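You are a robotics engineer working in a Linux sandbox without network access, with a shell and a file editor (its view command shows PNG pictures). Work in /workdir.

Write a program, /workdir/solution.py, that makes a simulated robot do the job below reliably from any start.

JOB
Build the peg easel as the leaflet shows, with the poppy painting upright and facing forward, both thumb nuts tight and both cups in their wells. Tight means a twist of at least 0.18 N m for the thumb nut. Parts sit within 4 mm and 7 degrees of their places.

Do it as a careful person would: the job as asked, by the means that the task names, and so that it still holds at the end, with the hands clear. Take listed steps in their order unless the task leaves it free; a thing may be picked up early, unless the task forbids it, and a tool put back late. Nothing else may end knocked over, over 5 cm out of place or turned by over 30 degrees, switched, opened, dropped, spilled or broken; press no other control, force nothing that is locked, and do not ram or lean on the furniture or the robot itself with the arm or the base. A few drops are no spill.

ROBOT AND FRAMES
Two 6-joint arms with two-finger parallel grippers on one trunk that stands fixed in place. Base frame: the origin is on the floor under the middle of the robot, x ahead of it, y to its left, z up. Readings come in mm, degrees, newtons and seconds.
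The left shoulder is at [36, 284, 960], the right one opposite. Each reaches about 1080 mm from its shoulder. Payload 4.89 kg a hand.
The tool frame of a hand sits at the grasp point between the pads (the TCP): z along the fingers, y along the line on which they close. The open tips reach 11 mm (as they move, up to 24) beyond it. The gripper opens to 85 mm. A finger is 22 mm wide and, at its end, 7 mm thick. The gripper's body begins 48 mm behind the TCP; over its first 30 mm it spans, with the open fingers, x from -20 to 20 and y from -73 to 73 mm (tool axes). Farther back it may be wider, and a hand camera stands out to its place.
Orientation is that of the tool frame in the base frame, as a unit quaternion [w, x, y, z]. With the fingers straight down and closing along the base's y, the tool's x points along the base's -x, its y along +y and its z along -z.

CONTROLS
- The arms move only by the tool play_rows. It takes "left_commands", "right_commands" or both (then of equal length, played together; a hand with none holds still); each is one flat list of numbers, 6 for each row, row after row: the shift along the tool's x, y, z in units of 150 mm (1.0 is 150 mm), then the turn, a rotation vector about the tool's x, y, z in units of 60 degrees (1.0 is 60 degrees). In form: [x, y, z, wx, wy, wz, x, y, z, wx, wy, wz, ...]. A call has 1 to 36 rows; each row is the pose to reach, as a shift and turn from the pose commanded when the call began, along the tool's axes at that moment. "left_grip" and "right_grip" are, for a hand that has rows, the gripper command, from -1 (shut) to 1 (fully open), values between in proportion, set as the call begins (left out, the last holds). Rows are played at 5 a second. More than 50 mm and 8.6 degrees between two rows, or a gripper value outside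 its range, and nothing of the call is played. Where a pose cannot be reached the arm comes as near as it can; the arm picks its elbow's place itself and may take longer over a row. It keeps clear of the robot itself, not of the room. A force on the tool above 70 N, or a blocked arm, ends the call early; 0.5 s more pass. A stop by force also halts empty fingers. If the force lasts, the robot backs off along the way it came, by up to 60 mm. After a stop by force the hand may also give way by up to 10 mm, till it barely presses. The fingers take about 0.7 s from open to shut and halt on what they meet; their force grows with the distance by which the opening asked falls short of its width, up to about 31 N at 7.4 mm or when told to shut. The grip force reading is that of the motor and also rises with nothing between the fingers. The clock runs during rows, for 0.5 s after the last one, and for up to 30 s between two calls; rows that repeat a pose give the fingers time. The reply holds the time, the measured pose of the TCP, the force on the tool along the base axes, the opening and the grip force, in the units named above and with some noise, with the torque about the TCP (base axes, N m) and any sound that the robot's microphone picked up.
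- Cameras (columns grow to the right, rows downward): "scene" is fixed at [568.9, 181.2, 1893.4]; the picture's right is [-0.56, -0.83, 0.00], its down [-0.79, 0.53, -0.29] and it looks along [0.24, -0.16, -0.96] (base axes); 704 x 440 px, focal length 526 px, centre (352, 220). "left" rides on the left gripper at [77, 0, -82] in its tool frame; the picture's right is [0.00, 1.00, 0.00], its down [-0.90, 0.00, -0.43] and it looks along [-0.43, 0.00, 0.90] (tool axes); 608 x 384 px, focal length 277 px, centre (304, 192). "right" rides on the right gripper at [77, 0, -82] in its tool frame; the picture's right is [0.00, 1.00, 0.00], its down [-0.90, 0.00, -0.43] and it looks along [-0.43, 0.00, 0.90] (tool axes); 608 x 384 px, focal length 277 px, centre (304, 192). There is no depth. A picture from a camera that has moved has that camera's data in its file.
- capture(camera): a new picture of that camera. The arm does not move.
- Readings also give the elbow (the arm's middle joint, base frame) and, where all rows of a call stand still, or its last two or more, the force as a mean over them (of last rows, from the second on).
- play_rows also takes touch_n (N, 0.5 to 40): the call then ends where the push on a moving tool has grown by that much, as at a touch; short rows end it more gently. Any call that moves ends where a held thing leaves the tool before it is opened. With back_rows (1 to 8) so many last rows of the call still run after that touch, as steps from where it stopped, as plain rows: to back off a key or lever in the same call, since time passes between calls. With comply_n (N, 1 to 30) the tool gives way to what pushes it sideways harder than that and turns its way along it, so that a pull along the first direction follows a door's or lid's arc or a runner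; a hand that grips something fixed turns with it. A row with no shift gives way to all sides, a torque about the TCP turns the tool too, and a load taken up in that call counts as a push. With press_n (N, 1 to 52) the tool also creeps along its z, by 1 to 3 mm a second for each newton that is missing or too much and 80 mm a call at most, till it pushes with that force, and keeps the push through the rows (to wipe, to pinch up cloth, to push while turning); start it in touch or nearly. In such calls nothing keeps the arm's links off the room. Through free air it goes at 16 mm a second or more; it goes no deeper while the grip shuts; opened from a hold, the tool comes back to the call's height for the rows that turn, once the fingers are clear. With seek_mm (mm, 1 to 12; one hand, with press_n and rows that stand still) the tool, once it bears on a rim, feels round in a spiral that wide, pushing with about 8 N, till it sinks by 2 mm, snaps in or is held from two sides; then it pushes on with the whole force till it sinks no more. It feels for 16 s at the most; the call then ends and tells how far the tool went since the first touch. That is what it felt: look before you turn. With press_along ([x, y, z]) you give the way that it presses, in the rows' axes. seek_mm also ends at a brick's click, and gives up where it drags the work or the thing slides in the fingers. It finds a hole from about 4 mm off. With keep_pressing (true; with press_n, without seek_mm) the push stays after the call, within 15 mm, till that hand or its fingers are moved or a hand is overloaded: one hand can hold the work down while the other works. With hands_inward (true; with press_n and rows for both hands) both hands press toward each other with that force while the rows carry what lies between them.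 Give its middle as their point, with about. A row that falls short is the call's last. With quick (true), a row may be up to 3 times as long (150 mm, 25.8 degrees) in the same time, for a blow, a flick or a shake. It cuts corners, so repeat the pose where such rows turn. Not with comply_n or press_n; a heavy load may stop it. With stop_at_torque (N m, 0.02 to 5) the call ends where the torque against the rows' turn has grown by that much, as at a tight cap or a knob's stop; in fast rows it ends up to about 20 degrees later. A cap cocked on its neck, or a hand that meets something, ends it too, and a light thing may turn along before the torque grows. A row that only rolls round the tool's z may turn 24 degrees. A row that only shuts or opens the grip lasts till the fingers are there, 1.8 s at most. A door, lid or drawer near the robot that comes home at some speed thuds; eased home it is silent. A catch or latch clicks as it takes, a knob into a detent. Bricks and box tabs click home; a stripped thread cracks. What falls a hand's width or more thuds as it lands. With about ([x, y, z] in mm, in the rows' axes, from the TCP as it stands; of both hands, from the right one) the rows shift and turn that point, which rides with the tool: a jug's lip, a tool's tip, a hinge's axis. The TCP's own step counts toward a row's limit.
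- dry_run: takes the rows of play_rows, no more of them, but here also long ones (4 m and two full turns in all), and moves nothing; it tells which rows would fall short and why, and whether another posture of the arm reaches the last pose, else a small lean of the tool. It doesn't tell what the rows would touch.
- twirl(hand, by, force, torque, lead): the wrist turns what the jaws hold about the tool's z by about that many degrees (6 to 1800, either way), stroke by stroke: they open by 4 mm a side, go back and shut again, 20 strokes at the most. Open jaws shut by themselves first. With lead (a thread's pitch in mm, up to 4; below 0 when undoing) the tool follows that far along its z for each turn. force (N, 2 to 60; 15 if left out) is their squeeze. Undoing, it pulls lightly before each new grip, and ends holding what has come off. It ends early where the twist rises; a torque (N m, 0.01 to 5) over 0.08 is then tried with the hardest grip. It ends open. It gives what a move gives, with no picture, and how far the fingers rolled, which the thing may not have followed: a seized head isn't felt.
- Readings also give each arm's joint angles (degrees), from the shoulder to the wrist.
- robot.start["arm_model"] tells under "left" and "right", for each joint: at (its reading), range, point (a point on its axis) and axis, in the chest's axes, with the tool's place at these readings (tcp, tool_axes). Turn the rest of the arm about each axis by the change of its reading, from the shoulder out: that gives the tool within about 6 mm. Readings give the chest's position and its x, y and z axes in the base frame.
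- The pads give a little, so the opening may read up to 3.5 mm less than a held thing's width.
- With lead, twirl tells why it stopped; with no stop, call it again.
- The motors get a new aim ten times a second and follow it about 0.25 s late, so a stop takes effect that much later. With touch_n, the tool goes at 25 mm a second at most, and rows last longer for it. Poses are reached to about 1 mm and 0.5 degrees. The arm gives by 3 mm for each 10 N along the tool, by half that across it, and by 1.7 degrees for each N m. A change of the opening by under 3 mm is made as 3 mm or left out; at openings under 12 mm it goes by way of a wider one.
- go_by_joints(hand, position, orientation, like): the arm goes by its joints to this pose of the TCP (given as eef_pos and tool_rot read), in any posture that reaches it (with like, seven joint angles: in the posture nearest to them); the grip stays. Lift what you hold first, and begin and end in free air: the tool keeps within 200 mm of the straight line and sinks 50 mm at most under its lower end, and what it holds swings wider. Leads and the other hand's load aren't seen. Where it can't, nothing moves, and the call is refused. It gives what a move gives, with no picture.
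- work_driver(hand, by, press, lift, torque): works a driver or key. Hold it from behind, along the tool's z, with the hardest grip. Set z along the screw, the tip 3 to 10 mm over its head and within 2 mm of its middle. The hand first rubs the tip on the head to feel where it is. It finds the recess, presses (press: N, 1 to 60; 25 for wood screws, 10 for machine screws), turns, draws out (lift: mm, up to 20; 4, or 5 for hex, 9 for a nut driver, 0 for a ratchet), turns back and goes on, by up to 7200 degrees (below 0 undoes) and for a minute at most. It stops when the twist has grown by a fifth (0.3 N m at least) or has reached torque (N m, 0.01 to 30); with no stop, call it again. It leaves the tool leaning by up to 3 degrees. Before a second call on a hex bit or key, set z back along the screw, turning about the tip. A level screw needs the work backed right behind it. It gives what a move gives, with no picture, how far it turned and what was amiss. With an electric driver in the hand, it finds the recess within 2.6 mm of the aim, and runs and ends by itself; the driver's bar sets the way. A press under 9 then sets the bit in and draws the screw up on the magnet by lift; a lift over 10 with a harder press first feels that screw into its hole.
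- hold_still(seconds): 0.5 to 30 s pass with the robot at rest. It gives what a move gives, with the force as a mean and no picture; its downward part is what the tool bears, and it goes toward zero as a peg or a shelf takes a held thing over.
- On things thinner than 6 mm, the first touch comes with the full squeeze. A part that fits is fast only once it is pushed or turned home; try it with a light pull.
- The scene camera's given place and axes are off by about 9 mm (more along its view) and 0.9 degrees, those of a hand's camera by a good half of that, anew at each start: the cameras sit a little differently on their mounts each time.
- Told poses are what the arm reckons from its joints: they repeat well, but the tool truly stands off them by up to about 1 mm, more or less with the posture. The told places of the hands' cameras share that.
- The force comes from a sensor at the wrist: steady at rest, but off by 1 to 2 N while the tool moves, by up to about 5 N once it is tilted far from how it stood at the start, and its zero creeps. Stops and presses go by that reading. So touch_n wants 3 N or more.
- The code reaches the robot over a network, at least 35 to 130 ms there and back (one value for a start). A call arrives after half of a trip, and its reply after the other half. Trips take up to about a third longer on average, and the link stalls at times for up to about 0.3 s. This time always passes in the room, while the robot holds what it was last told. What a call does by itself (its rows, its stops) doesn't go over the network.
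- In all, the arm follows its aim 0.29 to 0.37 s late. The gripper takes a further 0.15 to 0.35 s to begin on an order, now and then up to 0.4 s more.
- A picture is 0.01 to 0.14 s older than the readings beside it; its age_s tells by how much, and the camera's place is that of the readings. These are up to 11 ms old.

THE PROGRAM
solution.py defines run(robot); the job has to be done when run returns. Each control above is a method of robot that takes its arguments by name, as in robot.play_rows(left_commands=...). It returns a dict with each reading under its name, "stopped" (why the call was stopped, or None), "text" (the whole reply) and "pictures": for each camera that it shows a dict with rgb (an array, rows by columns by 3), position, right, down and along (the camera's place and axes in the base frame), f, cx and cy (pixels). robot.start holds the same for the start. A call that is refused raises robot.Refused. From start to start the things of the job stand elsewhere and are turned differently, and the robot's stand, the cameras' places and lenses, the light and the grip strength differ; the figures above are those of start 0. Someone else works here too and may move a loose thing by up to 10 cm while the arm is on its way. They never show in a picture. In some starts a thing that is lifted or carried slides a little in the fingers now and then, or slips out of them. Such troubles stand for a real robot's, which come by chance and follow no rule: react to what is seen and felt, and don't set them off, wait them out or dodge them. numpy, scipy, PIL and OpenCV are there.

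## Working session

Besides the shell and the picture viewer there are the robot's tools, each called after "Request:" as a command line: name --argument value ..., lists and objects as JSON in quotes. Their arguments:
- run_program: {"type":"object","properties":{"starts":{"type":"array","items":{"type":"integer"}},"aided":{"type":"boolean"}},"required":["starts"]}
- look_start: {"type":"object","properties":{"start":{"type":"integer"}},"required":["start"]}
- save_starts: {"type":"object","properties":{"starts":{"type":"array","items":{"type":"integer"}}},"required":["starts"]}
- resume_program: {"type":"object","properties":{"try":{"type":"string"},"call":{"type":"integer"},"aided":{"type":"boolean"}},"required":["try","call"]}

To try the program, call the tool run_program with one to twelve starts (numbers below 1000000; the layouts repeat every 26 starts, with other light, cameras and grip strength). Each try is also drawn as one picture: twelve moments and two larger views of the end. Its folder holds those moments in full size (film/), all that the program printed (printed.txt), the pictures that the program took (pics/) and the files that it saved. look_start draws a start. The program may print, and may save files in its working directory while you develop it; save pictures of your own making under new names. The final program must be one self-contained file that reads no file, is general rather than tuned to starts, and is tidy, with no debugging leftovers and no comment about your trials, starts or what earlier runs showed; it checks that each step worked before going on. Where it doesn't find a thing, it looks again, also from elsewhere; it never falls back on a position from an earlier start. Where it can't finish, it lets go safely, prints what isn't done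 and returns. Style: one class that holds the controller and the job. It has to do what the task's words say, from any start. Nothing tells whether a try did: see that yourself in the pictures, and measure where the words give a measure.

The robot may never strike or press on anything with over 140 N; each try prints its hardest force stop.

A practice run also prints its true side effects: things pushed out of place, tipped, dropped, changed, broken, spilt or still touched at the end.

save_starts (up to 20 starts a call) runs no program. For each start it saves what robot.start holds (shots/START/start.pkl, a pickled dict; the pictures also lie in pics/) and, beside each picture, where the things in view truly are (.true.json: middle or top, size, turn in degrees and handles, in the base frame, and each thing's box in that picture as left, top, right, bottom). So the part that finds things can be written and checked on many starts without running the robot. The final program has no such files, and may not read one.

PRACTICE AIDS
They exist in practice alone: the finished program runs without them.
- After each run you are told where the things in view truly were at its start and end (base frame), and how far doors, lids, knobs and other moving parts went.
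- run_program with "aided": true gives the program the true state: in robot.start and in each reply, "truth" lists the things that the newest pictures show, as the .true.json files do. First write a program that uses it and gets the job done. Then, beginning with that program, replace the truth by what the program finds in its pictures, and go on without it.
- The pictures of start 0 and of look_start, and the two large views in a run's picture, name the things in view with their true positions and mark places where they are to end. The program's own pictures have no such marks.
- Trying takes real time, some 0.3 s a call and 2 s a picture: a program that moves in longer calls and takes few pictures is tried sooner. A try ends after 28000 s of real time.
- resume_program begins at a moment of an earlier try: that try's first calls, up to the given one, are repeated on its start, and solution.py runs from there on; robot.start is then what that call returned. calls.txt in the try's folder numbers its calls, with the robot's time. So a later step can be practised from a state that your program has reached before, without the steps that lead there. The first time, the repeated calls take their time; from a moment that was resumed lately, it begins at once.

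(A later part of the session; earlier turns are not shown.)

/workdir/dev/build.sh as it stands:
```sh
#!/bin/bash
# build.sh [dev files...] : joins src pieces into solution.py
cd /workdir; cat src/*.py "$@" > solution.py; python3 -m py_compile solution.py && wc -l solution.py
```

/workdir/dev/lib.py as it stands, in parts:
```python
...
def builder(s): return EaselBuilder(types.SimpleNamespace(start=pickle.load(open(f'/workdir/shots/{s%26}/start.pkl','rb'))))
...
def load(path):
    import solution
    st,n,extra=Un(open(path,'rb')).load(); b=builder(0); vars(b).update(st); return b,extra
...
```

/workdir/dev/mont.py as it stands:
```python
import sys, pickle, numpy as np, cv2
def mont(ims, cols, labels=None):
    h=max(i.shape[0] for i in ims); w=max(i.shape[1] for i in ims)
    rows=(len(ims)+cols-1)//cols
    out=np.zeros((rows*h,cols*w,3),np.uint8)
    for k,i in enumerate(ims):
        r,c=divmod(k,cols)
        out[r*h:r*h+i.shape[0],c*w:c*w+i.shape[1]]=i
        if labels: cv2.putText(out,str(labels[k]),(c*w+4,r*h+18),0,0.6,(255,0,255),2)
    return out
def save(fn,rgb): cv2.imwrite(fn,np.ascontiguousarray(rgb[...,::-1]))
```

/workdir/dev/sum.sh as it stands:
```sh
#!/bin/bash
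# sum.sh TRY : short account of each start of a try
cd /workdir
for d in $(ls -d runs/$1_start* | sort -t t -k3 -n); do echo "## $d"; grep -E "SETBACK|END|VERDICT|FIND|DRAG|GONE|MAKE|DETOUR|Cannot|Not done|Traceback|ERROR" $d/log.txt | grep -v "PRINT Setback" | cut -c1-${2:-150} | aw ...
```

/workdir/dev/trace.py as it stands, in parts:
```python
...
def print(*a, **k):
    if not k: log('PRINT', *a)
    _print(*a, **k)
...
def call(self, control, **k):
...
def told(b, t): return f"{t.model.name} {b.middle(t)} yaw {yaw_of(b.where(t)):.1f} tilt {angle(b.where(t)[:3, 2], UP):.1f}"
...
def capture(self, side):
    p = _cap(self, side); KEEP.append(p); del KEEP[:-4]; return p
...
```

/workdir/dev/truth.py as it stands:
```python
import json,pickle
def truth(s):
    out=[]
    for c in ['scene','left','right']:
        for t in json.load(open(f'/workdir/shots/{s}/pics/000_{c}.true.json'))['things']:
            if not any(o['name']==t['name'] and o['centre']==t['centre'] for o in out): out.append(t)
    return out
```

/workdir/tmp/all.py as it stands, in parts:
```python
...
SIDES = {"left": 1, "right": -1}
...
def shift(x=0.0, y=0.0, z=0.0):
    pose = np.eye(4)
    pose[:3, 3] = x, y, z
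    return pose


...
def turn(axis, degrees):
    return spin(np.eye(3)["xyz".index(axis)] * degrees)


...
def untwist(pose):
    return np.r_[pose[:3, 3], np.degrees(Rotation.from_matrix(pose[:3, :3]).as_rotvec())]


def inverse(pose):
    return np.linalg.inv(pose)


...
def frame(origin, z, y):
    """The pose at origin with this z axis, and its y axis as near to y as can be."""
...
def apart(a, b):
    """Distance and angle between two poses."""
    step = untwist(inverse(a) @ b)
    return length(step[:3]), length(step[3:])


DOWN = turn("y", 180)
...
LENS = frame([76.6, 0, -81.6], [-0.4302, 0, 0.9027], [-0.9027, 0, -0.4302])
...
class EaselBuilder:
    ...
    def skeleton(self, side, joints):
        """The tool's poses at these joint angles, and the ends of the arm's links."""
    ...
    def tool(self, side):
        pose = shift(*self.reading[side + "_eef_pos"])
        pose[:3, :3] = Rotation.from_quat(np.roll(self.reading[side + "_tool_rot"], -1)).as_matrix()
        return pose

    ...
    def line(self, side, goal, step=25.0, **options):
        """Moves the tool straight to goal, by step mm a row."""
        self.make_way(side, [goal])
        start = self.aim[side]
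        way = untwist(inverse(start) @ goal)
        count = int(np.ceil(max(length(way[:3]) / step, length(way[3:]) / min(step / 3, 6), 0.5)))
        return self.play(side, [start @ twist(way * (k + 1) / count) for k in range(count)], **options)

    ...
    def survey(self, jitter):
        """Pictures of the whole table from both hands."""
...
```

```bash
cd /workdir; dev/sum.sh 036 150 30 | grep -E "##|VERDICT|MAKE|DRAG|BUG" | cut -c1-170; echo; grep -v "pegs \|PRINT" runs/036_start52/log.txt | head -60 | cut -c1-190
```

```text
## runs/036_start47
[1031] VERDICT OK upr 1.1 | upr 0.3 | peg 0.6 | peg 1.2 | led 1.6 | pai 1.8 | hol 1.0 | rai 2.6 | nut 0.4 | nut 1.4 | cup 1.0 | cup 0.9
## runs/036_start48
[906] VERDICT OK upr 0.7 | upr 0.8 | peg 0.8 | peg 0.5 | led 0.7 | pai 2.0 | hol 1.4 | rai 2.2 | nut 0.8 | nut 1.4 | cup 0.6 | cup 0.9
## runs/036_start49
[829] VERDICT OK upr 0.8 | upr 0.5 | peg 1.4 | peg 0.9 | led 0.7 | pai 0.9 | hol 1.0 | rai 1.4 | nut 0.7 | nut 0.7 | cup 0.6 | cup 1.4
## runs/036_start50
[881] VERDICT OK upr 0.3 | upr 1.7 | peg 1.3 | peg 0.8 | led 1.6 | pai 2.0 | hol 1.8 | rai 2.6 | nut 2.2 | nut 0.5 | cup 2.2 | cup 1.1
## runs/036_start51
[821] VERDICT OK upr 0.4 | upr 0.7 | peg 1.0 | peg 1.3 | led 1.1 | pai 1.0 | hol 1.3 | rai 1.9 | nut 0.5 | nut 1.3 | cup 1.0 | cup 0.6
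## runs/036_start52
[594] VERDICT FAILED upr 0.2 | upr 0.8 | peg UNSEEN | peg UNSEEN | ledge UNSEEN | painting UNSEEN | holder UNSEEN | rail UNSEEN | nut UNSEEN | nut UNS
## runs/036_start53
[892] VERDICT OK upr 0.9 | upr 0.5 | peg 2.9 | peg 1.3 | led 0.5 | pai 1.6 | hol 0.5 | rai 0.9 | nut 0.8 | nut 1.8 | cup 0.6 | cup 1.3
## runs/036_start54
[777] VERDICT OK upr 1.0 | upr 0.8 | peg 2.2 | peg 0.6 | led 0.9 | pai 1.3 | hol 0.4 | rai 1.1 | nut 0.5 | nut 0.5 | cup 0.4 | cup 1.7
## runs/036_start57
[824] VERDICT OK upr 0.9 | upr 1.0 | peg 1.8 | peg 0.6 | led 1.4 | pai 1.0 | hol 0.5 | rai 1.3 | nut 1.0 | nut 0.8 | cup 0.7 | cup 0.6
## runs/036_start58
[923] VERDICT OK upr 0.4 | upr 1.4 | peg 1.0 | peg 1.8 | led 0.6 | pai 1.6 | hol 1.5 | rai 1.2 | nut 1.9 | nut 1.3 | cup 1.0 | cup 0.7
## runs/036_start60
[899] VERDICT FAILED upr 0.5 | upr 0.6 | peg 0.4 | peg 0.4 | led 1.4 | pai 1.8 | hol 1.1 | rai 2.0 | nut 0.6 | nut 0.5 | cup 0.6 | cup UNSEEN
## runs/036_start66
[34] MAKE ROOM
[1042] VERDICT OK upr 0.3 | upr 1.3 | peg 2.1 | peg 1.4 | led 0.8 | pai 1.4 | hol 1.4 | rai 1.2 | nut 1.9 | nut 1.7 | cup 0.3 | cup 0.8

[0] survey; known []
[10]   SHORT left [777.13  60.   971.79] (np.float64(3.0360782255786036), np.float64(0.22918281247556985))
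[14]   SHORT left [818.49  98.59 945.49] (np.float64(3.148393902035682), np.float64(0.13734150003813256))
[17]   SHORT left [805.49 315.07 973.56] (np.float64(3.35380662545656), np.float64(0.4683303658783283))
[20]   SHORT left [ 500.  470. 1040.] (np.float64(3.355592347112521), np.float64(0.3623691192584454))
[34] stock namespace(height=740.0, near=np.float64(661.5844958990419), far=np.float64(1029.584495899042)) [array([-4.38,  8.89, -2.4 , -0.05, -0.36, -0.36]), array([-6.44,  0.75,  2.99,  0.1
[34] === move base
[38] inspect right base [812.87 -14.37 769.36] yaw 0.1 tilt 0.1 like 0.97 2
[38] grasp right base cost 2.8 open 62 tip [  0.  -78.5  10. ] z [ 0.  0. -1.] x [-1.  0. -0.] 
[42]   last look base [0.96 0.97 0.96] points 365
[44]     r  {'touch_n': 6} pos [813.2 -92.  771.4] F [-0.5  0.3  0.5] T [-0.04 -0.05  0.  ] gap 62.4  
[45]     r  {'right_grip': -1.0} pos [813.2 -92.1 771.5] F [-0.8  0.2  0.6] T [ 0.21 -0.11  0.13] gap 48.0  
[49]     r  {'touch_n': 4} pos [720.7 -39.2 771.4] F [-0.5  0.  -3.4] T [-0.06  0.11 -0.01] gap 48.0 stopped in row 5 (right hand): TOUCH 
[56] inspect right base [800.03 -39.02 769.48] yaw -90.1 tilt 0.1 like 0.96 2
[56] review
[56] reviewed [False, False, False, False, False, False, False, False, False, False, False, False]
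[56] === install upright t 125.1 real 247
[60]   SHORT left [897.44 286.81 898.82] (np.float64(3.535334224452365), np.float64(0.24445208268092514))
[62] inspect left upright [862.52 204.35 753.43] yaw -89.9 tilt 89.8 like 0.87 2
[62] grasp left upright cost 2.1 open 34 tip [ 0.    2.1  62.91] z [ 0.    0.95 -0.31] x [ 0.   -0.31 -0.95] 
[67]   last look upright [0.92 0.83 0.92] points 105
[69]     l  {'touch_n': 6} pos [801.1 205.3 774.3] F [ 0.6 -0.2  0. ] T [ 0.03  0.1  -0.01] gap 34.3  
[70] SETBACK in grasp : the fingers met something on their way to the upright
[78] inspect right base [799.98 -39.13 769.63] yaw -90.0 tilt 0.1 like 0.97 2
[78] === install upright t 173.0 real 282
[83]   SHORT left [897.22 286.51 898.34] (np.float64(3.378812599826271), np.float64(0.2585622687003493))
[85] inspect left upright [862.31 204.13 752.59] yaw -89.9 tilt 90.0 like 0.89 2
[85] grasp left upright cost 2.3 open 34 tip [ 0.    2.1  62.91] z [ 0.    0.95 -0.31] x [ 0.   -0.31 -0.95] 
[90]   last look upright [0.93 0.84 0.87] points 106
[91]   SHORT left [805.63 206.43 798.29] (np.float64(3.6668081015440395), np.float64(0.33070065029341966))
[92]     l  {'touch_n': 6} pos [800.9 206.  774. ] F [ 1.1 -0.2  0.4] T [ 0.03  0.13 -0.04] gap 34.1  
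[93]   SHORT left [816.1  208.05 830.6 ] (np.float64(3.6291452283885897), np.float64(0.2522075581447791))
[93] SETBACK in grasp : the fingers met something on their way to the upright
[102] inspect right base [800.04 -39.11 769.44] yaw -90.0 tilt 0.1 like 0.96 2
[102] === install upright t 223.6 real 320
[106]   SHORT left [861.66 101.68 912.39] (np.float64(3.670308096217861), np.float64(0.4328979232507724))
[108] inspect left upright [862.01 148.87 753.9 ] yaw -90.0 tilt 90.0 like 0.87 2
[108] grasp left upright cost 3.1 open 34 tip [ 0.    2.1  77.91] z [ 0.    0.95 -0.31] x [ 0.   -0.31 -0.95] 
[111]   SHORT left [830.81 148.22 831.54] (np.float64(3.3986778096288974), np.float64(0.2785908573463935))
[113]   last look upright [0.92 0.82 0.88] points 112
[115]     l  {'touch_n': 6} pos [815.8 149.4 774.7] F [0.7 0.2 0.2] T [-0.03  0.1   0.01] gap 33.6  
[116] SETBACK in grasp : the fingers met something on their way to the upright
[119]   SHORT right [ 500. -470. 1040.] (np.float64(3.436568055487735), np.float64(0.38005581189776205))
[125] inspect right base [799.85 -39.18 769.31] yaw -90.0 tilt 0.1 like 0.96 2
[125] === install upright t 273.1 real 356
[132] inspect left upright [862.44 204.24 753.39] yaw -89.9 tilt 89.9 like 0.88 2
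[132] grasp left upright cost 3.5 open 34 tip [ 0.    2.1  62.91] z [ 0.    0.95 -0.31] x [ 0.   -0.31 -0.95] 
[136]   last look upright [0.92 0.83 0.92] points 104
[137]   SHORT left [805.79 206.75 799.21] (np.float64(3.8138657487625), np.float64(0.1985855189003122))
[138]     l  {'touch_n': 6} pos [801.3 205.9 774.8] F [0.5 0.1 0.3] T [-0.02  0.05  0.  ] gap 34.1  
[139]   SHORT left [816.27 208.5  831.51] (np.float64(3.545056146668814), np.float64(0.22808712879707257))
[139] SETBACK in grasp : the fingers met something on their way to the upright
[147] inspect right base [800.21 -39.16 769.64] yaw -90.0 tilt 0.1 like 0.97 2
[147] === install upright t 321.8 real 394
[154] inspect left upright [862.5  204.65 754.7 ] yaw -89.9 tilt 89.8 like 0.86 2
[154] grasp left upright cost 4.6 open 34 tip [  0.     3.97 119.06] z [ 0.    0.99 -0.14] x [ 0.   -0.14 -0.99] 
[159]   last look upright [0.92 0.78 0.87] points 137
[160]   SHORT left [853.45 207.13 800.5 ] (np.float64(3.3993402291518575), np.float64(0.2623701810540551))
[161]     l  {'touch_n': 6} pos [853.3 205.9 775.5] F [ 0.5 -0.5  0.4] T [ 0.06  0.07 -0.01] gap 34.1  
[162]   SHORT left [858.14 208.88 834.13] (np.float64(3.624287326547073), np.float64(0.26237018105405513))
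```

```bash
cd /workdir; sed -n 88,96p dev/trace.py; sed -n 60,72p runs/036_start52/calls.txt | cut -c1-250; ls runs/036_start52/pics | sed -n 1,8p; cat runs/036_start52/pics/067_left.json; for d in runs/03[56]_start*; do echo -n "$d "; for s in left right; do grep -c "SHORT $s" $d/log.txt | tr '\n' ' '; done; echo; done
```

```text
def tr(b, *names):
    for t in b.reading.get('truth', []):
        if any(n in t['name'] for n in names) and 'board' not in t['name'] and 'leaflet' not in t['name']: log('    TRUE', t['name'], t['centre'], t['yaw'], t['tilt'], 'on mast', carry(inverse(b.base.pose @ MAST @ shift(z=-SOCKET_DEPTH)), t['centre']).round(1))

wrap('fit_grip', before=lambda b, s, P: G0.update(g2=b.held[s].grip), after=lambda b, r, s, P: len(P) > 1 and log('  grip2', 'like', round(r, 2), 'change', untwist(shift(z=-12) @ b.held[s].grip @ inverse(G0['g2']) @ shift(z=12))))
def pl1(b, r, side, poses, gap=None, **k):
    if not r and not k and apart(b.tool(side), b.aim[side])[0] > 3: log('  SHORT', side, b.aim[side][:3, 3], apart(b.tool(side), b.aim[side]), *[l for l in b.reading['text'].split('\n') if 'row ' in l])
wrap('play', after=pl1)

60 135.7 s play_rows
61 136.8 s play_rows
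62 136.9 s capture
63 139.2 s play_rows
64 143.2 s play_rows
65 146.2 s play_rows
66 147.1 s play_rows
67 147.2 s capture
68 148.5 s play_rows
69 150.4 s play_rows
70 151.8 s play_rows
71 156.1 s play_rows
72 160.1 s play_rows
000_left.json
000_left.png
000_right.json
000_right.png
000_scene.json
000_scene.png
004_left.json
004_left.png
runs/035_start35 5 2 
runs/035_start36 1 2 
runs/035_start37 11 0 
runs/035_start38 3 0 
runs/035_start39 0 3 
runs/035_start40 0 0 
runs/035_start41 3 0 
runs/035_start42 6 1 
runs/035_start43 1 0 
runs/035_start44 2 1 
runs/035_start45 1 1 
runs/035_start46 3 1 
runs/036_start47 1 1 
runs/036_start48 1 3 
runs/036_start49 0 1 
runs/036_start50 1 1 
runs/036_start51 1 0 
runs/036_start52 58 4 
runs/036_start53 1 0 
runs/036_start54 0 0 
runs/036_start57 0 2 
runs/036_start58 2 2 
runs/036_start60 0 0 
runs/036_start66 2 0 cat: runs/036_start52/pics/067_left.json: No such file or directory
```

```bash
cd /workdir; export OMP_NUM_THREADS=1 OPENBLAS_NUM_THREADS=1; cat runs/036_start52/pics/000_left.json; echo; cat runs/036_start53/pics/000_left.json; echo; grep SHORT runs/036_start52/log.txt | head -20 | cut -c1-120; cat > tmp/q3.py <<'E'
exec(open('/workdir/dev/lib.py').read())
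for r in ('036_start52','036_start53','035_start37','036_start54'):
  for f in sorted(glob.glob(f'/workdir/runs/{r}/c*.pkl'))[:8]:
    b,extra=load(f)
    print(r,f[-18:],[ (untwist(inverse(b.aim[s])@b.tool(s)).round(1)) for s in SIDES], b.reading['left_eef_pos'])
for s in range(26):
    st=pickle.load(open(f'/workdir/shots/{s}/start.pkl','rb')); b=builder(s)
    o=[]
    for side in SIDES:
        sh=st['pictures'][side]; told=frame(sh['position'],sh['along'],sh['down']); o.append(untwist(inverse(told@inverse(LENS))@b.tool(side)).round(1))
    print(s,*o)
E
python3 tmp/q3.py
```

```text
{"position": [545.5, 289.8, 1161.0], "right": [0.0003, 1.0, -0.0004], "down": [0.9025, -0.0, 0.4308], "along": [0.4308, -0.0004, -0.9024], "f": 277.4, "cx": 304.0, "cy": 192.0, "age_s": 0.053}
{"position": [535.5, 129.7, 1098.7], "right": [0.001, 1.0, -0.0013], "down": [0.903, -0.0004, 0.4297], "along": [0.4297, -0.0016, -0.903], "f": 277.4, "cx": 304.0, "cy": 192.0, "age_s": 0.034}
[10]   SHORT left [777.13  60.   971.79] (np.float64(3.0360782255786036), np.float64(0.22918281247556985))
[14]   SHORT left [818.49  98.59 945.49] (np.float64(3.148393902035682), np.float64(0.13734150003813256))
[17]   SHORT left [805.49 315.07 973.56] (np.float64(3.35380662545656), np.float64(0.4683303658783283))
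[20]   SHORT left [ 500.  470. 1040.] (np.float64(3.355592347112521), np.float64(0.3623691192584454))
[60]   SHORT left [897.44 286.81 898.82] (np.float64(3.535334224452365), np.float64(0.24445208268092514))
[83]   SHORT left [897.22 286.51 898.34] (np.float64(3.378812599826271), np.float64(0.2585622687003493))
[91]   SHORT left [805.63 206.43 798.29] (np.float64(3.6668081015440395), np.float64(0.33070065029341966))
[93]   SHORT left [816.1  208.05 830.6 ] (np.float64(3.6291452283885897), np.float64(0.2522075581447791))
[106]   SHORT left [861.66 101.68 912.39] (np.float64(3.670308096217861), np.float64(0.4328979232507724))
[111]   SHORT left [830.81 148.22 831.54] (np.float64(3.3986778096288974), np.float64(0.2785908573463935))
[119]   SHORT right [ 500. -470. 1040.] (np.float64(3.436568055487735), np.float64(0.38005581189776205))
[137]   SHORT left [805.79 206.75 799.21] (np.float64(3.8138657487625), np.float64(0.1985855189003122))
[139]   SHORT left [816.27 208.5  831.51] (np.float64(3.545056146668814), np.float64(0.22808712879707257))
[160]   SHORT left [853.45 207.13 800.5 ] (np.float64(3.3993402291518575), np.float64(0.2623701810540551))
[162]   SHORT left [858.14 208.88 834.13] (np.float64(3.624287326547073), np.float64(0.26237018105405513))
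[176]   SHORT left [897.17 286.88 899.8 ] (np.float64(3.19229976586554), np.float64(0.26348109613265996))
[184]   SHORT left [827.68 206.56 798.22] (np.float64(3.003619128983827), np.float64(0.15955790512806783))
[186]   SHORT left [827.67 208.17 832.18] (np.float64(3.2920876881023684), np.float64(0.3247220528179488))
[199]   SHORT left [897.35 286.61 898.52] (np.float64(3.5291246171734945), np.float64(0.18404456472831907))
[213]   SHORT right [ 500. -470. 1040.] (np.float64(3.0232432915663034), np.float64(0.3241130095170299))
036_start52 t52/c0034_move.pkl [array([ 0.,  0.,  0., -0., -0.,  0.]), array([ 0.,  0.,  0.,  0.,  0., -0.])] [499.8, 469.8, 1039.4]
036_start52 52/c0034_stock.pkl [array([ 0.2, -0.2,  0.6,  0.3,  0.1, -0. ]), array([-0. , -0.1,  0. ,  0. ,  0. , -0.1])] [499.8, 469.8, 1039.4]
036_start52 /c0056_install.pkl [array([ 0.,  0.,  0., -0., -0.,  0.]), array([-0.6, -0. , -0.1,  0.1, -0. , -0.1])] [499.8, 469.8, 1039.4]
036_start52 /c0070_recover.pkl [array([-2.2,  0.4, -1.3,  0. , -0.1,  0.3]), array([-0.6, -0.1,  0.1, -0. , -0.1, -0.1])] [818.7, 208.2, 831.7]
036_start52 /c0078_install.pkl [array([ 0.1, -0. ,  1.1,  0.2, -0.3, -0. ]), array([-0.2, -0.3, -0. ,  0. , -0. , -0. ])] [499.9, 470.0, 1038.9]
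036_start52 /c0093_recover.pkl [array([-3.1,  0.7, -1.7, -0.2,  0.1, -0.1]), array([-0.1, -0.3, -0. ,  0. ,  0.1, -0.2])] [819.6, 208.8, 831.2]
036_start52 /c0102_install.pkl [array([-0.4,  1.1,  0.2,  0.1, -0.1,  0.2]), array([-0.6, -0.2, -0.2, -0. ,  0.1, -0. ])] [500.4, 471.1, 1039.8]
036_start52 /c0116_recover.pkl [array([-2.7,  0.6, -0.5,  0. , -0.1, -0. ]), array([-0.6, -0.2, -0.2,  0. , -0.1, -0.1])] [833.8, 149.1, 831.2]
036_start53 t53/c0027_move.pkl [array([ 0.,  0.,  0., -0.,  0.,  0.]), array([ 0.,  0.,  0., -0.,  0.,  0.])] [500.2, 470.9, 1040.5]
036_start53 53/c0027_stock.pkl [array([-0.2,  0.9, -0.5,  0.2,  0. , -0. ]), array([-0.1,  0.1, -0.2, -0.1,  0.1, -0.1])] [500.2, 470.9, 1040.5]
036_start53 /c0049_install.pkl [array([ 0.,  0.,  0., -0.,  0.,  0.]), array([-0.3,  0.4,  0. ,  0. , -0. , -0.1])] [500.2, 470.9, 1040.5]
036_start53 /c0091_install.pkl [array([-0.1,  0.3,  0.4,  0.3,  0.1,  0.8]), array([-0.3, -0.2,  0.3, -0.1,  0. ,  0. ])] [719.1, -200.2, 857.1]
036_start53 /c0175_install.pkl [array([-0.1, -0.4, -0.2,  0. ,  0.1, -0.1]), array([-0.6,  0. , -0.3,  0. , -0. , -0.1])] [761.0, -3.9, 1104.4]
036_start53 /c0248_install.pkl [array([ 0.6, -0.8, -0.1, -0.2, -0.1,  0. ]), array([-0.6, -0.2,  0. ,  0. ,  0.1, -0. ])] [499.4, 469.2, 1040.1]
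036_start53 t53/c0333_move.pkl [array([-0.,  0.,  0.,  0.,  0.,  0.]), array([-0., -0.,  0., -0.,  0.,  0.])] [751.8, -70.2, 915.3]
036_start53 /c0373_install.pkl [array([-0.4,  0.7, -0.8,  0.1, -0.1,  0. ]), array([-0.5, -0.2, -0.5,  0.1,  0.2,  0.1])] [782.5, 74.8, 971.3]
035_start37 t37/c0029_move.pkl [array([ 0.,  0.,  0., -0.,  0., -0.]), array([ 0., -0.,  0.,  0.,  0., -0.])] [499.9, 471.2, 1040.3]
035_start37 37/c0029_stock.pkl [array([ 0.1,  1.2, -0.3, -0.2,  0.1, -0. ]), array([-0.3, -0.7, -0.4,  0.1,  0. ,  0. ])] [499.9, 471.2, 1040.3]
035_start37 /c0052_install.pkl [array([-0. ,  0.2,  0.1, -0. ,  0. , -0. ]), array([-0.8,  0.2, -0.3,  0. , -0. , -0.1])] [499.9, 471.4, 1040.2]
035_start37 /c0151_install.pkl [array([ 0.5,  0.2, -0.7,  0.1,  0.1, -0.1]), array([ 0.1,  0.1,  0.3,  0. ,  0.1, -0.1])] [743.4, 18.3, 1065.1]
035_start37 /c0160_recover.pkl [array([-0.1,  0.7, -0.1,  0.1,  0.1, -0. ]), array([ 0.2,  0. ,  0.3,  0. ,  0.1, -0.1])] [766.9, 147.7, 831.6]
035_start37 /c0167_install.pkl [array([-0.2, -0.6, -1.4, -0.2,  0. ,  0.2]), array([-0.1, -0.2,  0. ,  0.1,  0.1, -0. ])] [500.2, 469.4, 1041.4]
035_start37 /c0215_install.pkl [array([-0.7, -0.5, -0.6,  0. , -0. , -0.1]), array([-0.3, -0.8, -0.4,  0. , -0.1,  0. ])] [720.8, 138.6, 1048.0]
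035_start37 /c0286_install.pkl [array([ 0.5,  0.3, -0.2, -0. , -0.2, -0.1]), array([-0.5, -0.3, -0.3,  0.1,  0. , -0.1])] [499.5, 470.3, 1040.2]
036_start54 t54/c0029_move.pkl [array([ 0.,  0.,  0., -0., -0., -0.]), array([0., 0., 0., 0., 0., 0.])] [500.4, 470.8, 1039.8]
036_start54 54/c0029_stock.pkl [array([-0.4,  0.8,  0.2, -0. ,  0.2,  0.1]), array([-0.2, -0.6, -0.1, -0. , -0.1,  0.1])] [500.4, 470.8, 1039.8]
036_start54 /c0053_install.pkl [array([-0.1, -0.2, -0.1, -0.1,  0. ,  0.1]), array([-0.2, -0.2, -0.3,  0. , -0.1,  0.1])] [500.5, 470.6, 1039.9]
036_start54 /c0091_install.pkl [array([-0.5,  0.1,  0.5,  0.3,  0.4,  0.2]), array([-0.2, -0.3, -0.2, -0. ,  0. ,  0. ])] [718.4, -213.9, 856.8]
036_start54 /c0141_install.pkl [array([-0.3, -0.3, -0.8, -0. , -0.1,  0. ]), array([-0.3, -0.4, -0.4, -0.1, -0. ,  0. ])] [760.8, -16.0, 1106.0]
036_start54 /c0211_install.pkl [array([ 0.1,  0.4, -0.7,  0.2,  0.2, -0.1]), array([-0.6,  0.1, -0.3, -0.1, -0.1, -0. ])] [499.9, 470.4, 1040.7]
036_start54 t54/c0274_move.pkl [array([ 0.,  0.,  0.,  0.,  0., -0.]), array([ 0.,  0.,  0., -0., -0.,  0.])] [754.6, -82.0, 914.7]
036_start54 /c0311_install.pkl [array([-0.4,  0.1, -0.3, -0.1, -0. ,  0.1]), array([-0.7,  0. , -0.2, -0.1, -0.1, -0. ])] [785.0, 79.0, 971.5]
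0 [-0.   0.1 -0.   0.  -0.   0.1] [ 0.1 -0.3 -0.1  0.  -0.   0. ]
1 [-0.5 -0.5 -0.3 -0.1 -0.2 -0. ] [-0.8  0.1 -0.3 -0.1 -0.1  0.1]
2 [-0.8 -0.6 -0.4  0.  -0.   0. ] [-0.6 -0.  -0.2 -0.  -0.   0.1]
3 [-0.9  0.5 -0.1  0.1 -0.1  0.1] [-0.1  0.2 -0.3  0.  -0.1  0. ]
4 [ 0.1 -0.7 -0.2 -0.1  0.   0.1] [-0.6 -0.1 -0.2 -0.   0.   0. ]
5 [-1.5 -0.7 -0.6 -0.  -0.   0. ] [-0.7  0.3 -0.3  0.  -0.   0.1]
6 [ 0.4  1.   0.1 -0.   0.1  0.1] [ 0.4 -0.5 -0.1 -0.   0.1  0. ]
7 [ 0.4  0.  -0.1  0.1  0.1 -0. ] [-0.  -0.2  0.2  0.   0.1  0. ]
8 [-1.2  0.1 -0.2 -0.   0.  -0. ] [-0.3  0.5  0.1  0.1 -0.  -0. ]
9 [-0.9 -0.  -0.4  0.  -0.1 -0.1] [-0.4  0.3 -0.1  0.1 -0.1 -0.1]
10 [-0.5  0.9  0.   0.  -0.1 -0. ] [-0.   0.2 -0.4 -0.  -0.1 -0.1]
11 [-0.3  0.7 -0.   0.1  0.  -0.1] [ 0.1 -0.  -0.3  0.1 -0.  -0. ]
12 [ 0.5  0.1 -0.2  0.  -0.1  0.1] [-0.3 -0.6 -0.2  0.  -0.1  0.1]
13 [-0.6 -0.5  0.1 -0.   0.1 -0. ] [-0.4  0.2  0.1  0.   0.   0. ]
14 [-1.2 -0.4 -0.6 -0.  -0.1  0. ] [-0.5  0.4 -0.3  0.  -0.1 -0.1]
15 [-0.4  0.7 -0.1 -0.   0.  -0.1] [ 0.1 -0.2 -0.  -0.   0.1 -0.1]
16 [-0.2 -0.7 -0.3 -0.1 -0.   0. ] [-0.7 -0.  -0.1 -0.  -0.   0.1]
17 [-1.  -0.2  0.1  0.  -0.1 -0.1] [-0.4  0.3 -0.4  0.  -0.  -0. ]
18 [ 0.7 -0.  -0.2 -0.1  0.   0. ] [-0.  -0.5 -0.   0.   0.1  0. ]
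19 [-1.1 -0.5 -0.2  0.  -0.1 -0. ] [-0.7 -0.1 -0.   0.1 -0.  -0. ]
20 [-0.1 -0.5 -0.3  0.1 -0.   0.1] [-0.7 -0.2 -0.1  0.  -0.1  0. ]
21 [-0.8 -0.8 -0.2 -0.1  0.   0.1] [-0.6  0.3  0.1 -0.1 -0.   0. ]
22 [-1.4 -0.6 -0.5  0.  -0.1  0. ] [-0.6  0.  -0.4  0.1 -0.  -0.1]
23 [ 0.7 -0.4 -0.   0.1  0.   0.1] [-0.3 -0.3 -0.2  0.   0.1  0. ]
24 [-0.5  0.  -0.1 -0.   0.   0.1] [ 0.7  0.2 -2.  -0.   0.1  0.1]
25 [-0.2 -0.8 -0.2 -0.1 -0.1  0. ] [-0.6 -0.1 -0.3 -0.   0.   0. ]
```

```bash
cd /workdir; cat > dev/t1.py <<'E'

def run(robot):
    b = EaselBuilder(robot); b.table.near = 660
    def show(side, tag):
        before = b.aim[side]; t0 = b.tool(side)
        b.capture(side)
        j = np.array(b.reading[side + '_joint angles'])
        fk = b.skeleton(side, np.delete(j, 2))[0]
        print(tag, side, b.aim[side][:3, 3].round(1), 'cam-aim', (b.aim[side] - before)[:3, 3].round(1), 'eef0-cam', (t0 - b.aim[side])[:3, 3].round(1), 'eef-cam', (b.tool(side) - b.aim[side])[:3, 3].round(1), 'fk-cam', (fk - b.aim[side])[:3, 3].round(1), 'ang', round(apart(b.tool(side), b.aim[side])[1], 2))
    for side in SIDES:
        show(side, 'start')
        s = SIDES[side]
        for x, y, z, yaw in ((600, 300, 1000, 0), (700, 300, 1000, 0), (800, 300, 1000, 0), (880, 300, 950, 0), (880, 300, 950, 90), (880, 300, 950, -90), (800, 450, 950, 0), (800, 200, 950, 0), (500, 470, 1040, 0)):
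            goal = shift(x, y * s, z) @ turn('z', yaw) @ DOWN
            b.line(side, goal)
            show(side, 'at')
        b.call('hold_still', seconds=3); show(side, 'held')
E
dev/build.sh dev/t1.py
```

```text
2320 solution.py
```

Request:
run_program --starts '[52,53]' --aided true

```text
start 52: the program crashed; ended at 15 s after 12 calls; force stops 0; side effects: none; picture: runs/037_start52/film.png
truly, at the start (base frame, mm): easel base middle [813.0, -14.0, 770.0], turned 0.0 degrees; easel upright middle [863.0, 205.0, 754.0], turned -90.0 degrees; easel peg middle [776.0, 379.0, 762.0], turned 1.0 degrees; dipper cup middle [703.0, 284.0, 759.0], turned 102.0 degrees; easel upright middle [863.0, 149.0, 754.0], turned -90.0 degrees; easel peg middle [819.0, 416.0, 748.0], turned 96.0 degrees; dipper cup middle [699.0, -348.0, 759.0], turned 149.0 degrees; canvas ledge middle [861.0, -203.0, 760.0], turned -1.0 degrees; poppy field painting middle [857.0, -387.0, 811.0], turned 179.0 degrees; top canvas holder middle [904.0, -294.0, 757.0], turned -1.0 degrees; head rail middle [900.0, 265.0, 754.0], turned 0.0 degrees; thumb nut middle [947.0, 404.0, 747.0], turned 102.0 degrees; thumb nut middle [882.0, 384.0, 747.0], turned 45.0 degrees; ledge parts board middle [859.0, -292.0, 753.0], turned -91.0 degrees; upright parts board middle [860.0, 245.0, 758.0], turned -90.0 degrees
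truly, at the end (base frame, mm): easel base middle [813.0, -14.0, 770.0], turned 0.0 degrees; easel upright middle [863.0, 205.0, 754.0], turned -90.0 degrees; easel peg middle [776.0, 379.0, 762.0], turned 1.0 degrees; dipper cup middle [703.0, 284.0, 759.0], turned 102.0 degrees; easel upright middle [863.0, 149.0, 754.0], turned -90.0 degrees; easel peg middle [819.0, 416.0, 748.0], turned 96.0 degrees; dipper cup middle [699.0, -348.0, 759.0], turned 149.0 degrees; canvas ledge middle [861.0, -203.0, 760.0], turned -1.0 degrees; poppy field painting middle [857.0, -387.0, 811.0], turned 179.0 degrees; top canvas holder middle [904.0, -294.0, 757.0], turned -1.0 degrees; head rail middle [900.0, 265.0, 754.0], turned 0.0 degrees; thumb nut middle [947.0, 404.0, 747.0], turned 102.0 degrees; thumb nut middle [882.0, 384.0, 747.0], turned 45.0 degrees; upright parts board middle [860.0, 245.0, 758.0], turned -90.0 degrees; peg easel leaflet middle [1165.0, 324.0, 873.0], turned -91.0 degrees; ledge parts board middle [859.0, -292.0, 753.0], turned -91.0 degrees
start left [ 622.2  289.7 1079.4] cam-aim [-2.7 -0.5 -1.2] eef0-cam [2.7 0.5 1.2] eef-cam [2.7 0.5 1.2] fk-cam [2.6 0.3 0.9] ang 0.07
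at left [ 599.7  300.1 1000.4] cam-aim [-0.3  0.1  0.4] eef0-cam [3.  0.4 1. ] eef-cam [3.  0.4 1. ] fk-cam [2.3 0.1 0.3] ang 0.04
at left [700.4 300.2 999.6] cam-aim [ 0.4  0.2 -0.4] eef0-cam [2.7 0.4 1.3] eef-cam [2.7 0.4 1.3] fk-cam [2.4 0.4 1. ] ang 0.04
at left [800.  299.7 999.5] cam-aim [ 0.  -0.3 -0.5] eef0-cam [2.9 0.6 1.3] eef-cam [2.9 0.6 1.3] fk-cam [2.8 0.6 2.2] ang 0.08
at left [879.4 300.5 949.9] cam-aim [-0.6  0.5 -0.1] eef0-cam [2.9 0.3 1.7] eef-cam [2.9 0.3 1.7] fk-cam [ 3.  -0.1  2. ] ang 0.06
at left [882.6 297.4 950.7] cam-aim [ 2.6 -2.6  0.7] eef0-cam [0.4 2.7 1.2] eef-cam [0.4 2.7 1.2] fk-cam [0.3 3.  1.3] ang 0.06
Traceback (most recent call last):
  File "solution.py", line 2318, in run
    b.line(side, goal)
    ~~~~~~^^^^^^^^^^^^
  File "solution.py", line 577, in line
    return self.play(side, [start @ twist(way * (k + 1) / count) for k in range(count)], **options)
           ~~~~~~~~~^^^^^^^^^^^^^^^^^^^^^^^^^^^^^^^^^^^^^^^^^^^^^^^^^^^^^^^^^^^^^^^^^^^^^^^^^^^^^^^
  File "solution.py", line 568, in play
    raise Setback(f"the {side} hand fell short of its goal")
<run_path>.Setback: the left hand fell short of its goal

start 53: the program crashed; ended at 16 s after 12 calls; force stops 0; side effects: none; picture: runs/037_start53/film.png
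truly, at the start (base frame, mm): easel base middle [796.0, -116.0, 770.0], turned 6.0 degrees; easel upright middle [813.0, 105.0, 754.0], turned -90.0 degrees; easel peg middle [651.0, 220.0, 749.0], turned 39.0 degrees; dipper cup middle [654.0, 153.0, 760.0], turned 104.0 degrees; easel upright middle [813.0, 49.0, 754.0], turned -90.0 degrees; easel peg middle [872.0, 261.0, 754.0], turned -94.0 degrees; dipper cup middle [658.0, -351.0, 760.0], turned -83.0 degrees; canvas ledge middle [817.0, -304.0, 760.0], turned -4.0 degrees; poppy field painting middle [805.0, -487.0, 811.0], turned 176.0 degrees; top canvas holder middle [856.0, -397.0, 757.0], turned -4.0 degrees; head rail middle [850.0, 165.0, 754.0], turned 0.0 degrees; thumb nut middle [826.0, 219.0, 753.0], turned -23.0 degrees; thumb nut middle [782.0, 289.0, 747.0], turned 50.0 degrees; ledge parts board middle [812.0, -393.0, 753.0], turned -94.0 degrees; upright parts board middle [810.0, 145.0, 758.0], turned -90.0 degrees
truly, at the end (base frame, mm): easel base middle [796.0, -116.0, 770.0], turned 6.0 degrees; easel upright middle [813.0, 105.0, 754.0], turned -90.0 degrees; easel peg middle [651.0, 220.0, 749.0], turned 39.0 degrees; dipper cup middle [654.0, 153.0, 760.0], turned 104.0 degrees; easel upright middle [813.0, 49.0, 754.0], turned -90.0 degrees; easel peg middle [872.0, 261.0, 754.0], turned -94.0 degrees; dipper cup middle [658.0, -351.0, 760.0], turned -83.0 degrees; canvas ledge middle [817.0, -304.0, 760.0], turned -4.0 degrees; poppy field painting middle [805.0, -487.0, 811.0], turned 176.0 degrees; top canvas holder middle [856.0, -397.0, 757.0], turned -4.0 degrees; head rail middle [850.0, 165.0, 754.0], turned 0.0 degrees; thumb nut middle [826.0, 219.0, 753.0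], turned -23.0 degrees; thumb nut middle [782.0, 289.0, 747.0], turned 50.0 degrees; upright parts board middle [810.0, 145.0, 758.0], turned -90.0 degrees; ledge parts board middle [812.0, -393.0, 753.0], turned -94.0 degrees; peg easel leaflet middle [1125.0, 94.0, 873.0], turned -105.0 degrees
start left [ 612.1  129.4 1017. ] cam-aim [-0.1 -1.2 -0.3] eef0-cam [0.1 1.2 0.3] eef-cam [0.1 1.2 0.3] fk-cam [-0.1  0.7 -0.1] ang 0.11
at left [ 599.9  300.  1000.6] cam-aim [-0.1 -0.   0.6] eef0-cam [0.  1.2 0.1] eef-cam [0.  1.2 0.1] fk-cam [-0.   1.6  0.2] ang 0.09
at left [699.8 300.4 999.4] cam-aim [-0.2  0.4 -0.6] eef0-cam [0.1 1.  0.5] eef-cam [0.1 1.  0.5] fk-cam [-0.   1.2  0.3] ang 0.1
at left [ 800.   300.4 1000.4] cam-aim [0.  0.4 0.4] eef0-cam [0.2 0.7 0.1] eef-cam [0.2 0.7 0.1] fk-cam [-0.3  0.7 -0.4] ang 0.15
at left [880.  300.3 950.1] cam-aim [-0.   0.3  0.1] eef0-cam [-0.3  0.9  0.3] eef-cam [-0.3  0.9  0.3] fk-cam [0.1 0.8 1.5] ang 0.16
at left [880.5 299.9 949.8] cam-aim [ 0.5 -0.1 -0.2] eef0-cam [-0.6  1.3  0.3] eef-cam [-0.6  1.3  0.3] fk-cam [-0.3  1.8  0. ] ang 0.08
Traceback (most recent call last):
  File "solution.py", line 2318, in run
    b.line(side, goal)
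    ~~~~~~^^^^^^^^^^^^
  File "solution.py", line 577, in line
    return self.play(side, [start @ twist(way * (k + 1) / count) for k in range(count)], **options)
           ~~~~~~~~~^^^^^^^^^^^^^^^^^^^^^^^^^^^^^^^^^^^^^^^^^^^^^^^^^^^^^^^^^^^^^^^^^^^^^^^^^^^^^^^
  File "solution.py", line 568, in play
    raise Setback(f"the {side} hand fell short of its goal")
<run_path>.Setback: the left hand fell short of its goal
```

```bash
cd /workdir; cat > dev/t1.py <<'E'

def run(robot):
    import pickle
    b = EaselBuilder(robot); rows = []
    f = b.capture
    def capture(side):
        p = f(side); rows.append((side, p.told, b.tool(side))); return p
    b.capture = capture
    b.survey(0)
    pickle.dump(rows, open('rows.pkl', 'wb'))
E
dev/build.sh dev/t1.py; python3 - <<'E'
import glob,json,numpy as np
seen={}
for f in sorted(glob.glob('/workdir/runs/*/pics/000_*t.json'))+glob.glob('/workdir/shots/*/pics/*t.json'):
    s=json.load(open(f)); 
    if abs(s['along'][2]+.9)<.02: seen[tuple(s['position'])]=(f,np.degrees([s['along'][1],s['along'][0]-.4302,s['down'][1]]).round(2),s['f'])
A=np.array([v[1] for v in seen.values()]); print(len(A),np.abs(A).max(0),A.std(0),set(v[2] for v in seen.values()))
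for v in seen.values():
    if np.abs(v[1]).max()>.2: print(v)
E
grep -h "\] stock" runs/03[56]_*/log.txt | sed 's/.*far=[^[]*//' | cut -c1-130
```

```text
2313 solution.py
100 [0.29 0.18 0.39] [0.07311635 0.06805145 0.08823486] {277.4}
('/workdir/shots/5/pics/000_right.json', array([-0.14,  0.09,  0.39]), 277.4)
('/workdir/shots/20/pics/000_right.json', array([ 0.29,  0.02, -0.  ]), 277.4)
('/workdir/runs/035_start36/pics/000_right.json', array([-0.02, -0.1 , -0.3 ]), 277.4)
('/workdir/runs/035_start40/pics/000_right.json', array([-0.13, -0.13, -0.23]), 277.4)
('/workdir/runs/035_start43/pics/000_left.json', array([-0.02, -0.01,  0.28]), 277.4)
[array([-5.  , -1.96,  0.02, -0.06, -0.58,  0.23]), array([ 1.38,  2.28,  2.24,  0.13, -0.28,  0.04])]
[array([ 4.56, -1.05,  8.75,  0.13, -0.03, -0.11]), array([ 5.84, -4.2 , -1.76,  0.03,  0.13, -0.03])]
[array([ 0.43,  4.42, -4.42, -0.31, -0.33,  0.26]), array([-11.24,  -2.49,   4.08,   0.15,  -0.47,  -0.33])]
[array([ 1.44,  0.11,  3.73,  0.18,  0.1 , -0.44]), array([ 3.76,  0.78,  1.69,  0.45, -0.66, -0.3 ])]
[array([ 0.99,  2.64,  5.49,  0.34,  1.06, -0.19]), array([-1.56,  0.6 ,  7.22,  0.07,  0.49,  0.21])]
[array([-4.93, -0.27, -4.36, -0.28, -0.23,  0.43]), array([-2.02, -3.45, -2.75, -0.01,  0.14, -0.09])]
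[array([-2.62, -0.2 , -8.58, -0.11,  0.39, -0.16]), array([-1.34,  0.73, -2.78,  0.45,  0.31,  0.06])]
[array([-2.99,  2.  ,  0.5 ,  0.03,  0.08,  0.35]), array([-4.43,  1.95, -0.38,  0.31,  0.19, -0.29])]
[array([-0.1 ,  2.42, -4.53,  0.05,  0.04,  0.1 ]), array([-1.99, -3.27,  5.93,  0.18, -0.16, -0.27])]
[array([5.12, 4.87, 2.18, 0.68, 0.13, 0.12]), array([ 2.29, -7.59, -6.81,  0.09,  0.26,  0.3 ])]
[array([ 0.26,  0.29,  3.38, -0.29,  0.15, -0.14]), array([-3.33,  1.2 , -3.44, -0.08,  0.1 , -0.22])]
[array([ 3.67, -2.18, -8.1 ,  0.17,  0.77,  0.01]), array([-1.56, -2.36, -4.29,  0.58, -0.21,  0.1 ])]
[array([ 0.93, -0.64,  6.4 ,  0.04,  0.45, -0.22]), array([ 0.85, -8.43, -7.13, -0.29,  0.44,  0.09])]
[array([-2.05,  0.92,  5.02, -0.75, -0.23, -0.16]), array([ 3.98,  0.75, -1.88,  0.37,  0.26, -0.25])]
[array([-0.29, -2.56, -0.06, -0.47,  0.12, -0.06]), array([ 1.64, -6.92,  8.57, -0.3 ,  0.45,  0.33])]
[array([ 3.72,  0.81, -0.97, -0.06,  0.3 , -0.03]), array([ 4.  ,  6.17,  4.37,  0.54, -0.44,  0.38])]
[array([-4.05, -3.61, -4.46, -0.24,  0.02, -0.18]), array([-1.48,  2.91, -6.08, -0.4 , -0.75, -0.21])]
[array([-4.38,  8.89, -2.4 , -0.05, -0.36, -0.36]), array([-6.44,  0.75,  2.99,  0.14,  0.17, -0.19])]
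[array([ 2.6 ,  1.27,  5.67, -0.  ,  0.14, -0.12]), array([-1.52,  0.38,  8.76,  0.79, -0.02,  0.17])]
[array([ 0.02,  2.13,  1.89,  0.11, -0.11,  0.15]), array([-3.94,  0.1 , -0.58,  0.29,  0.43,  0.55])]
[array([-4.59,  0.5 ,  3.5 ,  0.21,  0.17, -0.55]), array([ 1.25, -0.67, -3.58, -0.08,  0.19, -0.01])]
[array([ 4.4 ,  5.55,  3.72,  0.4 ,  0.15, -0.01]), array([-2.29,  0.94,  4.54,  0.04,  0.3 ,  0.13])]
[array([ 0.96, -1.75, -6.47,  0.19, -0.27,  0.63]), array([ 0.6 ,  2.56, -8.77,  0.31, -0.09,  0.1 ])]
[array([ 1.81,  1.98, -2.03,  0.16, -0.07, -0.01]), array([ 1.03,  0.31, -1.03, -0.5 , -0.17,  0.29])]
```

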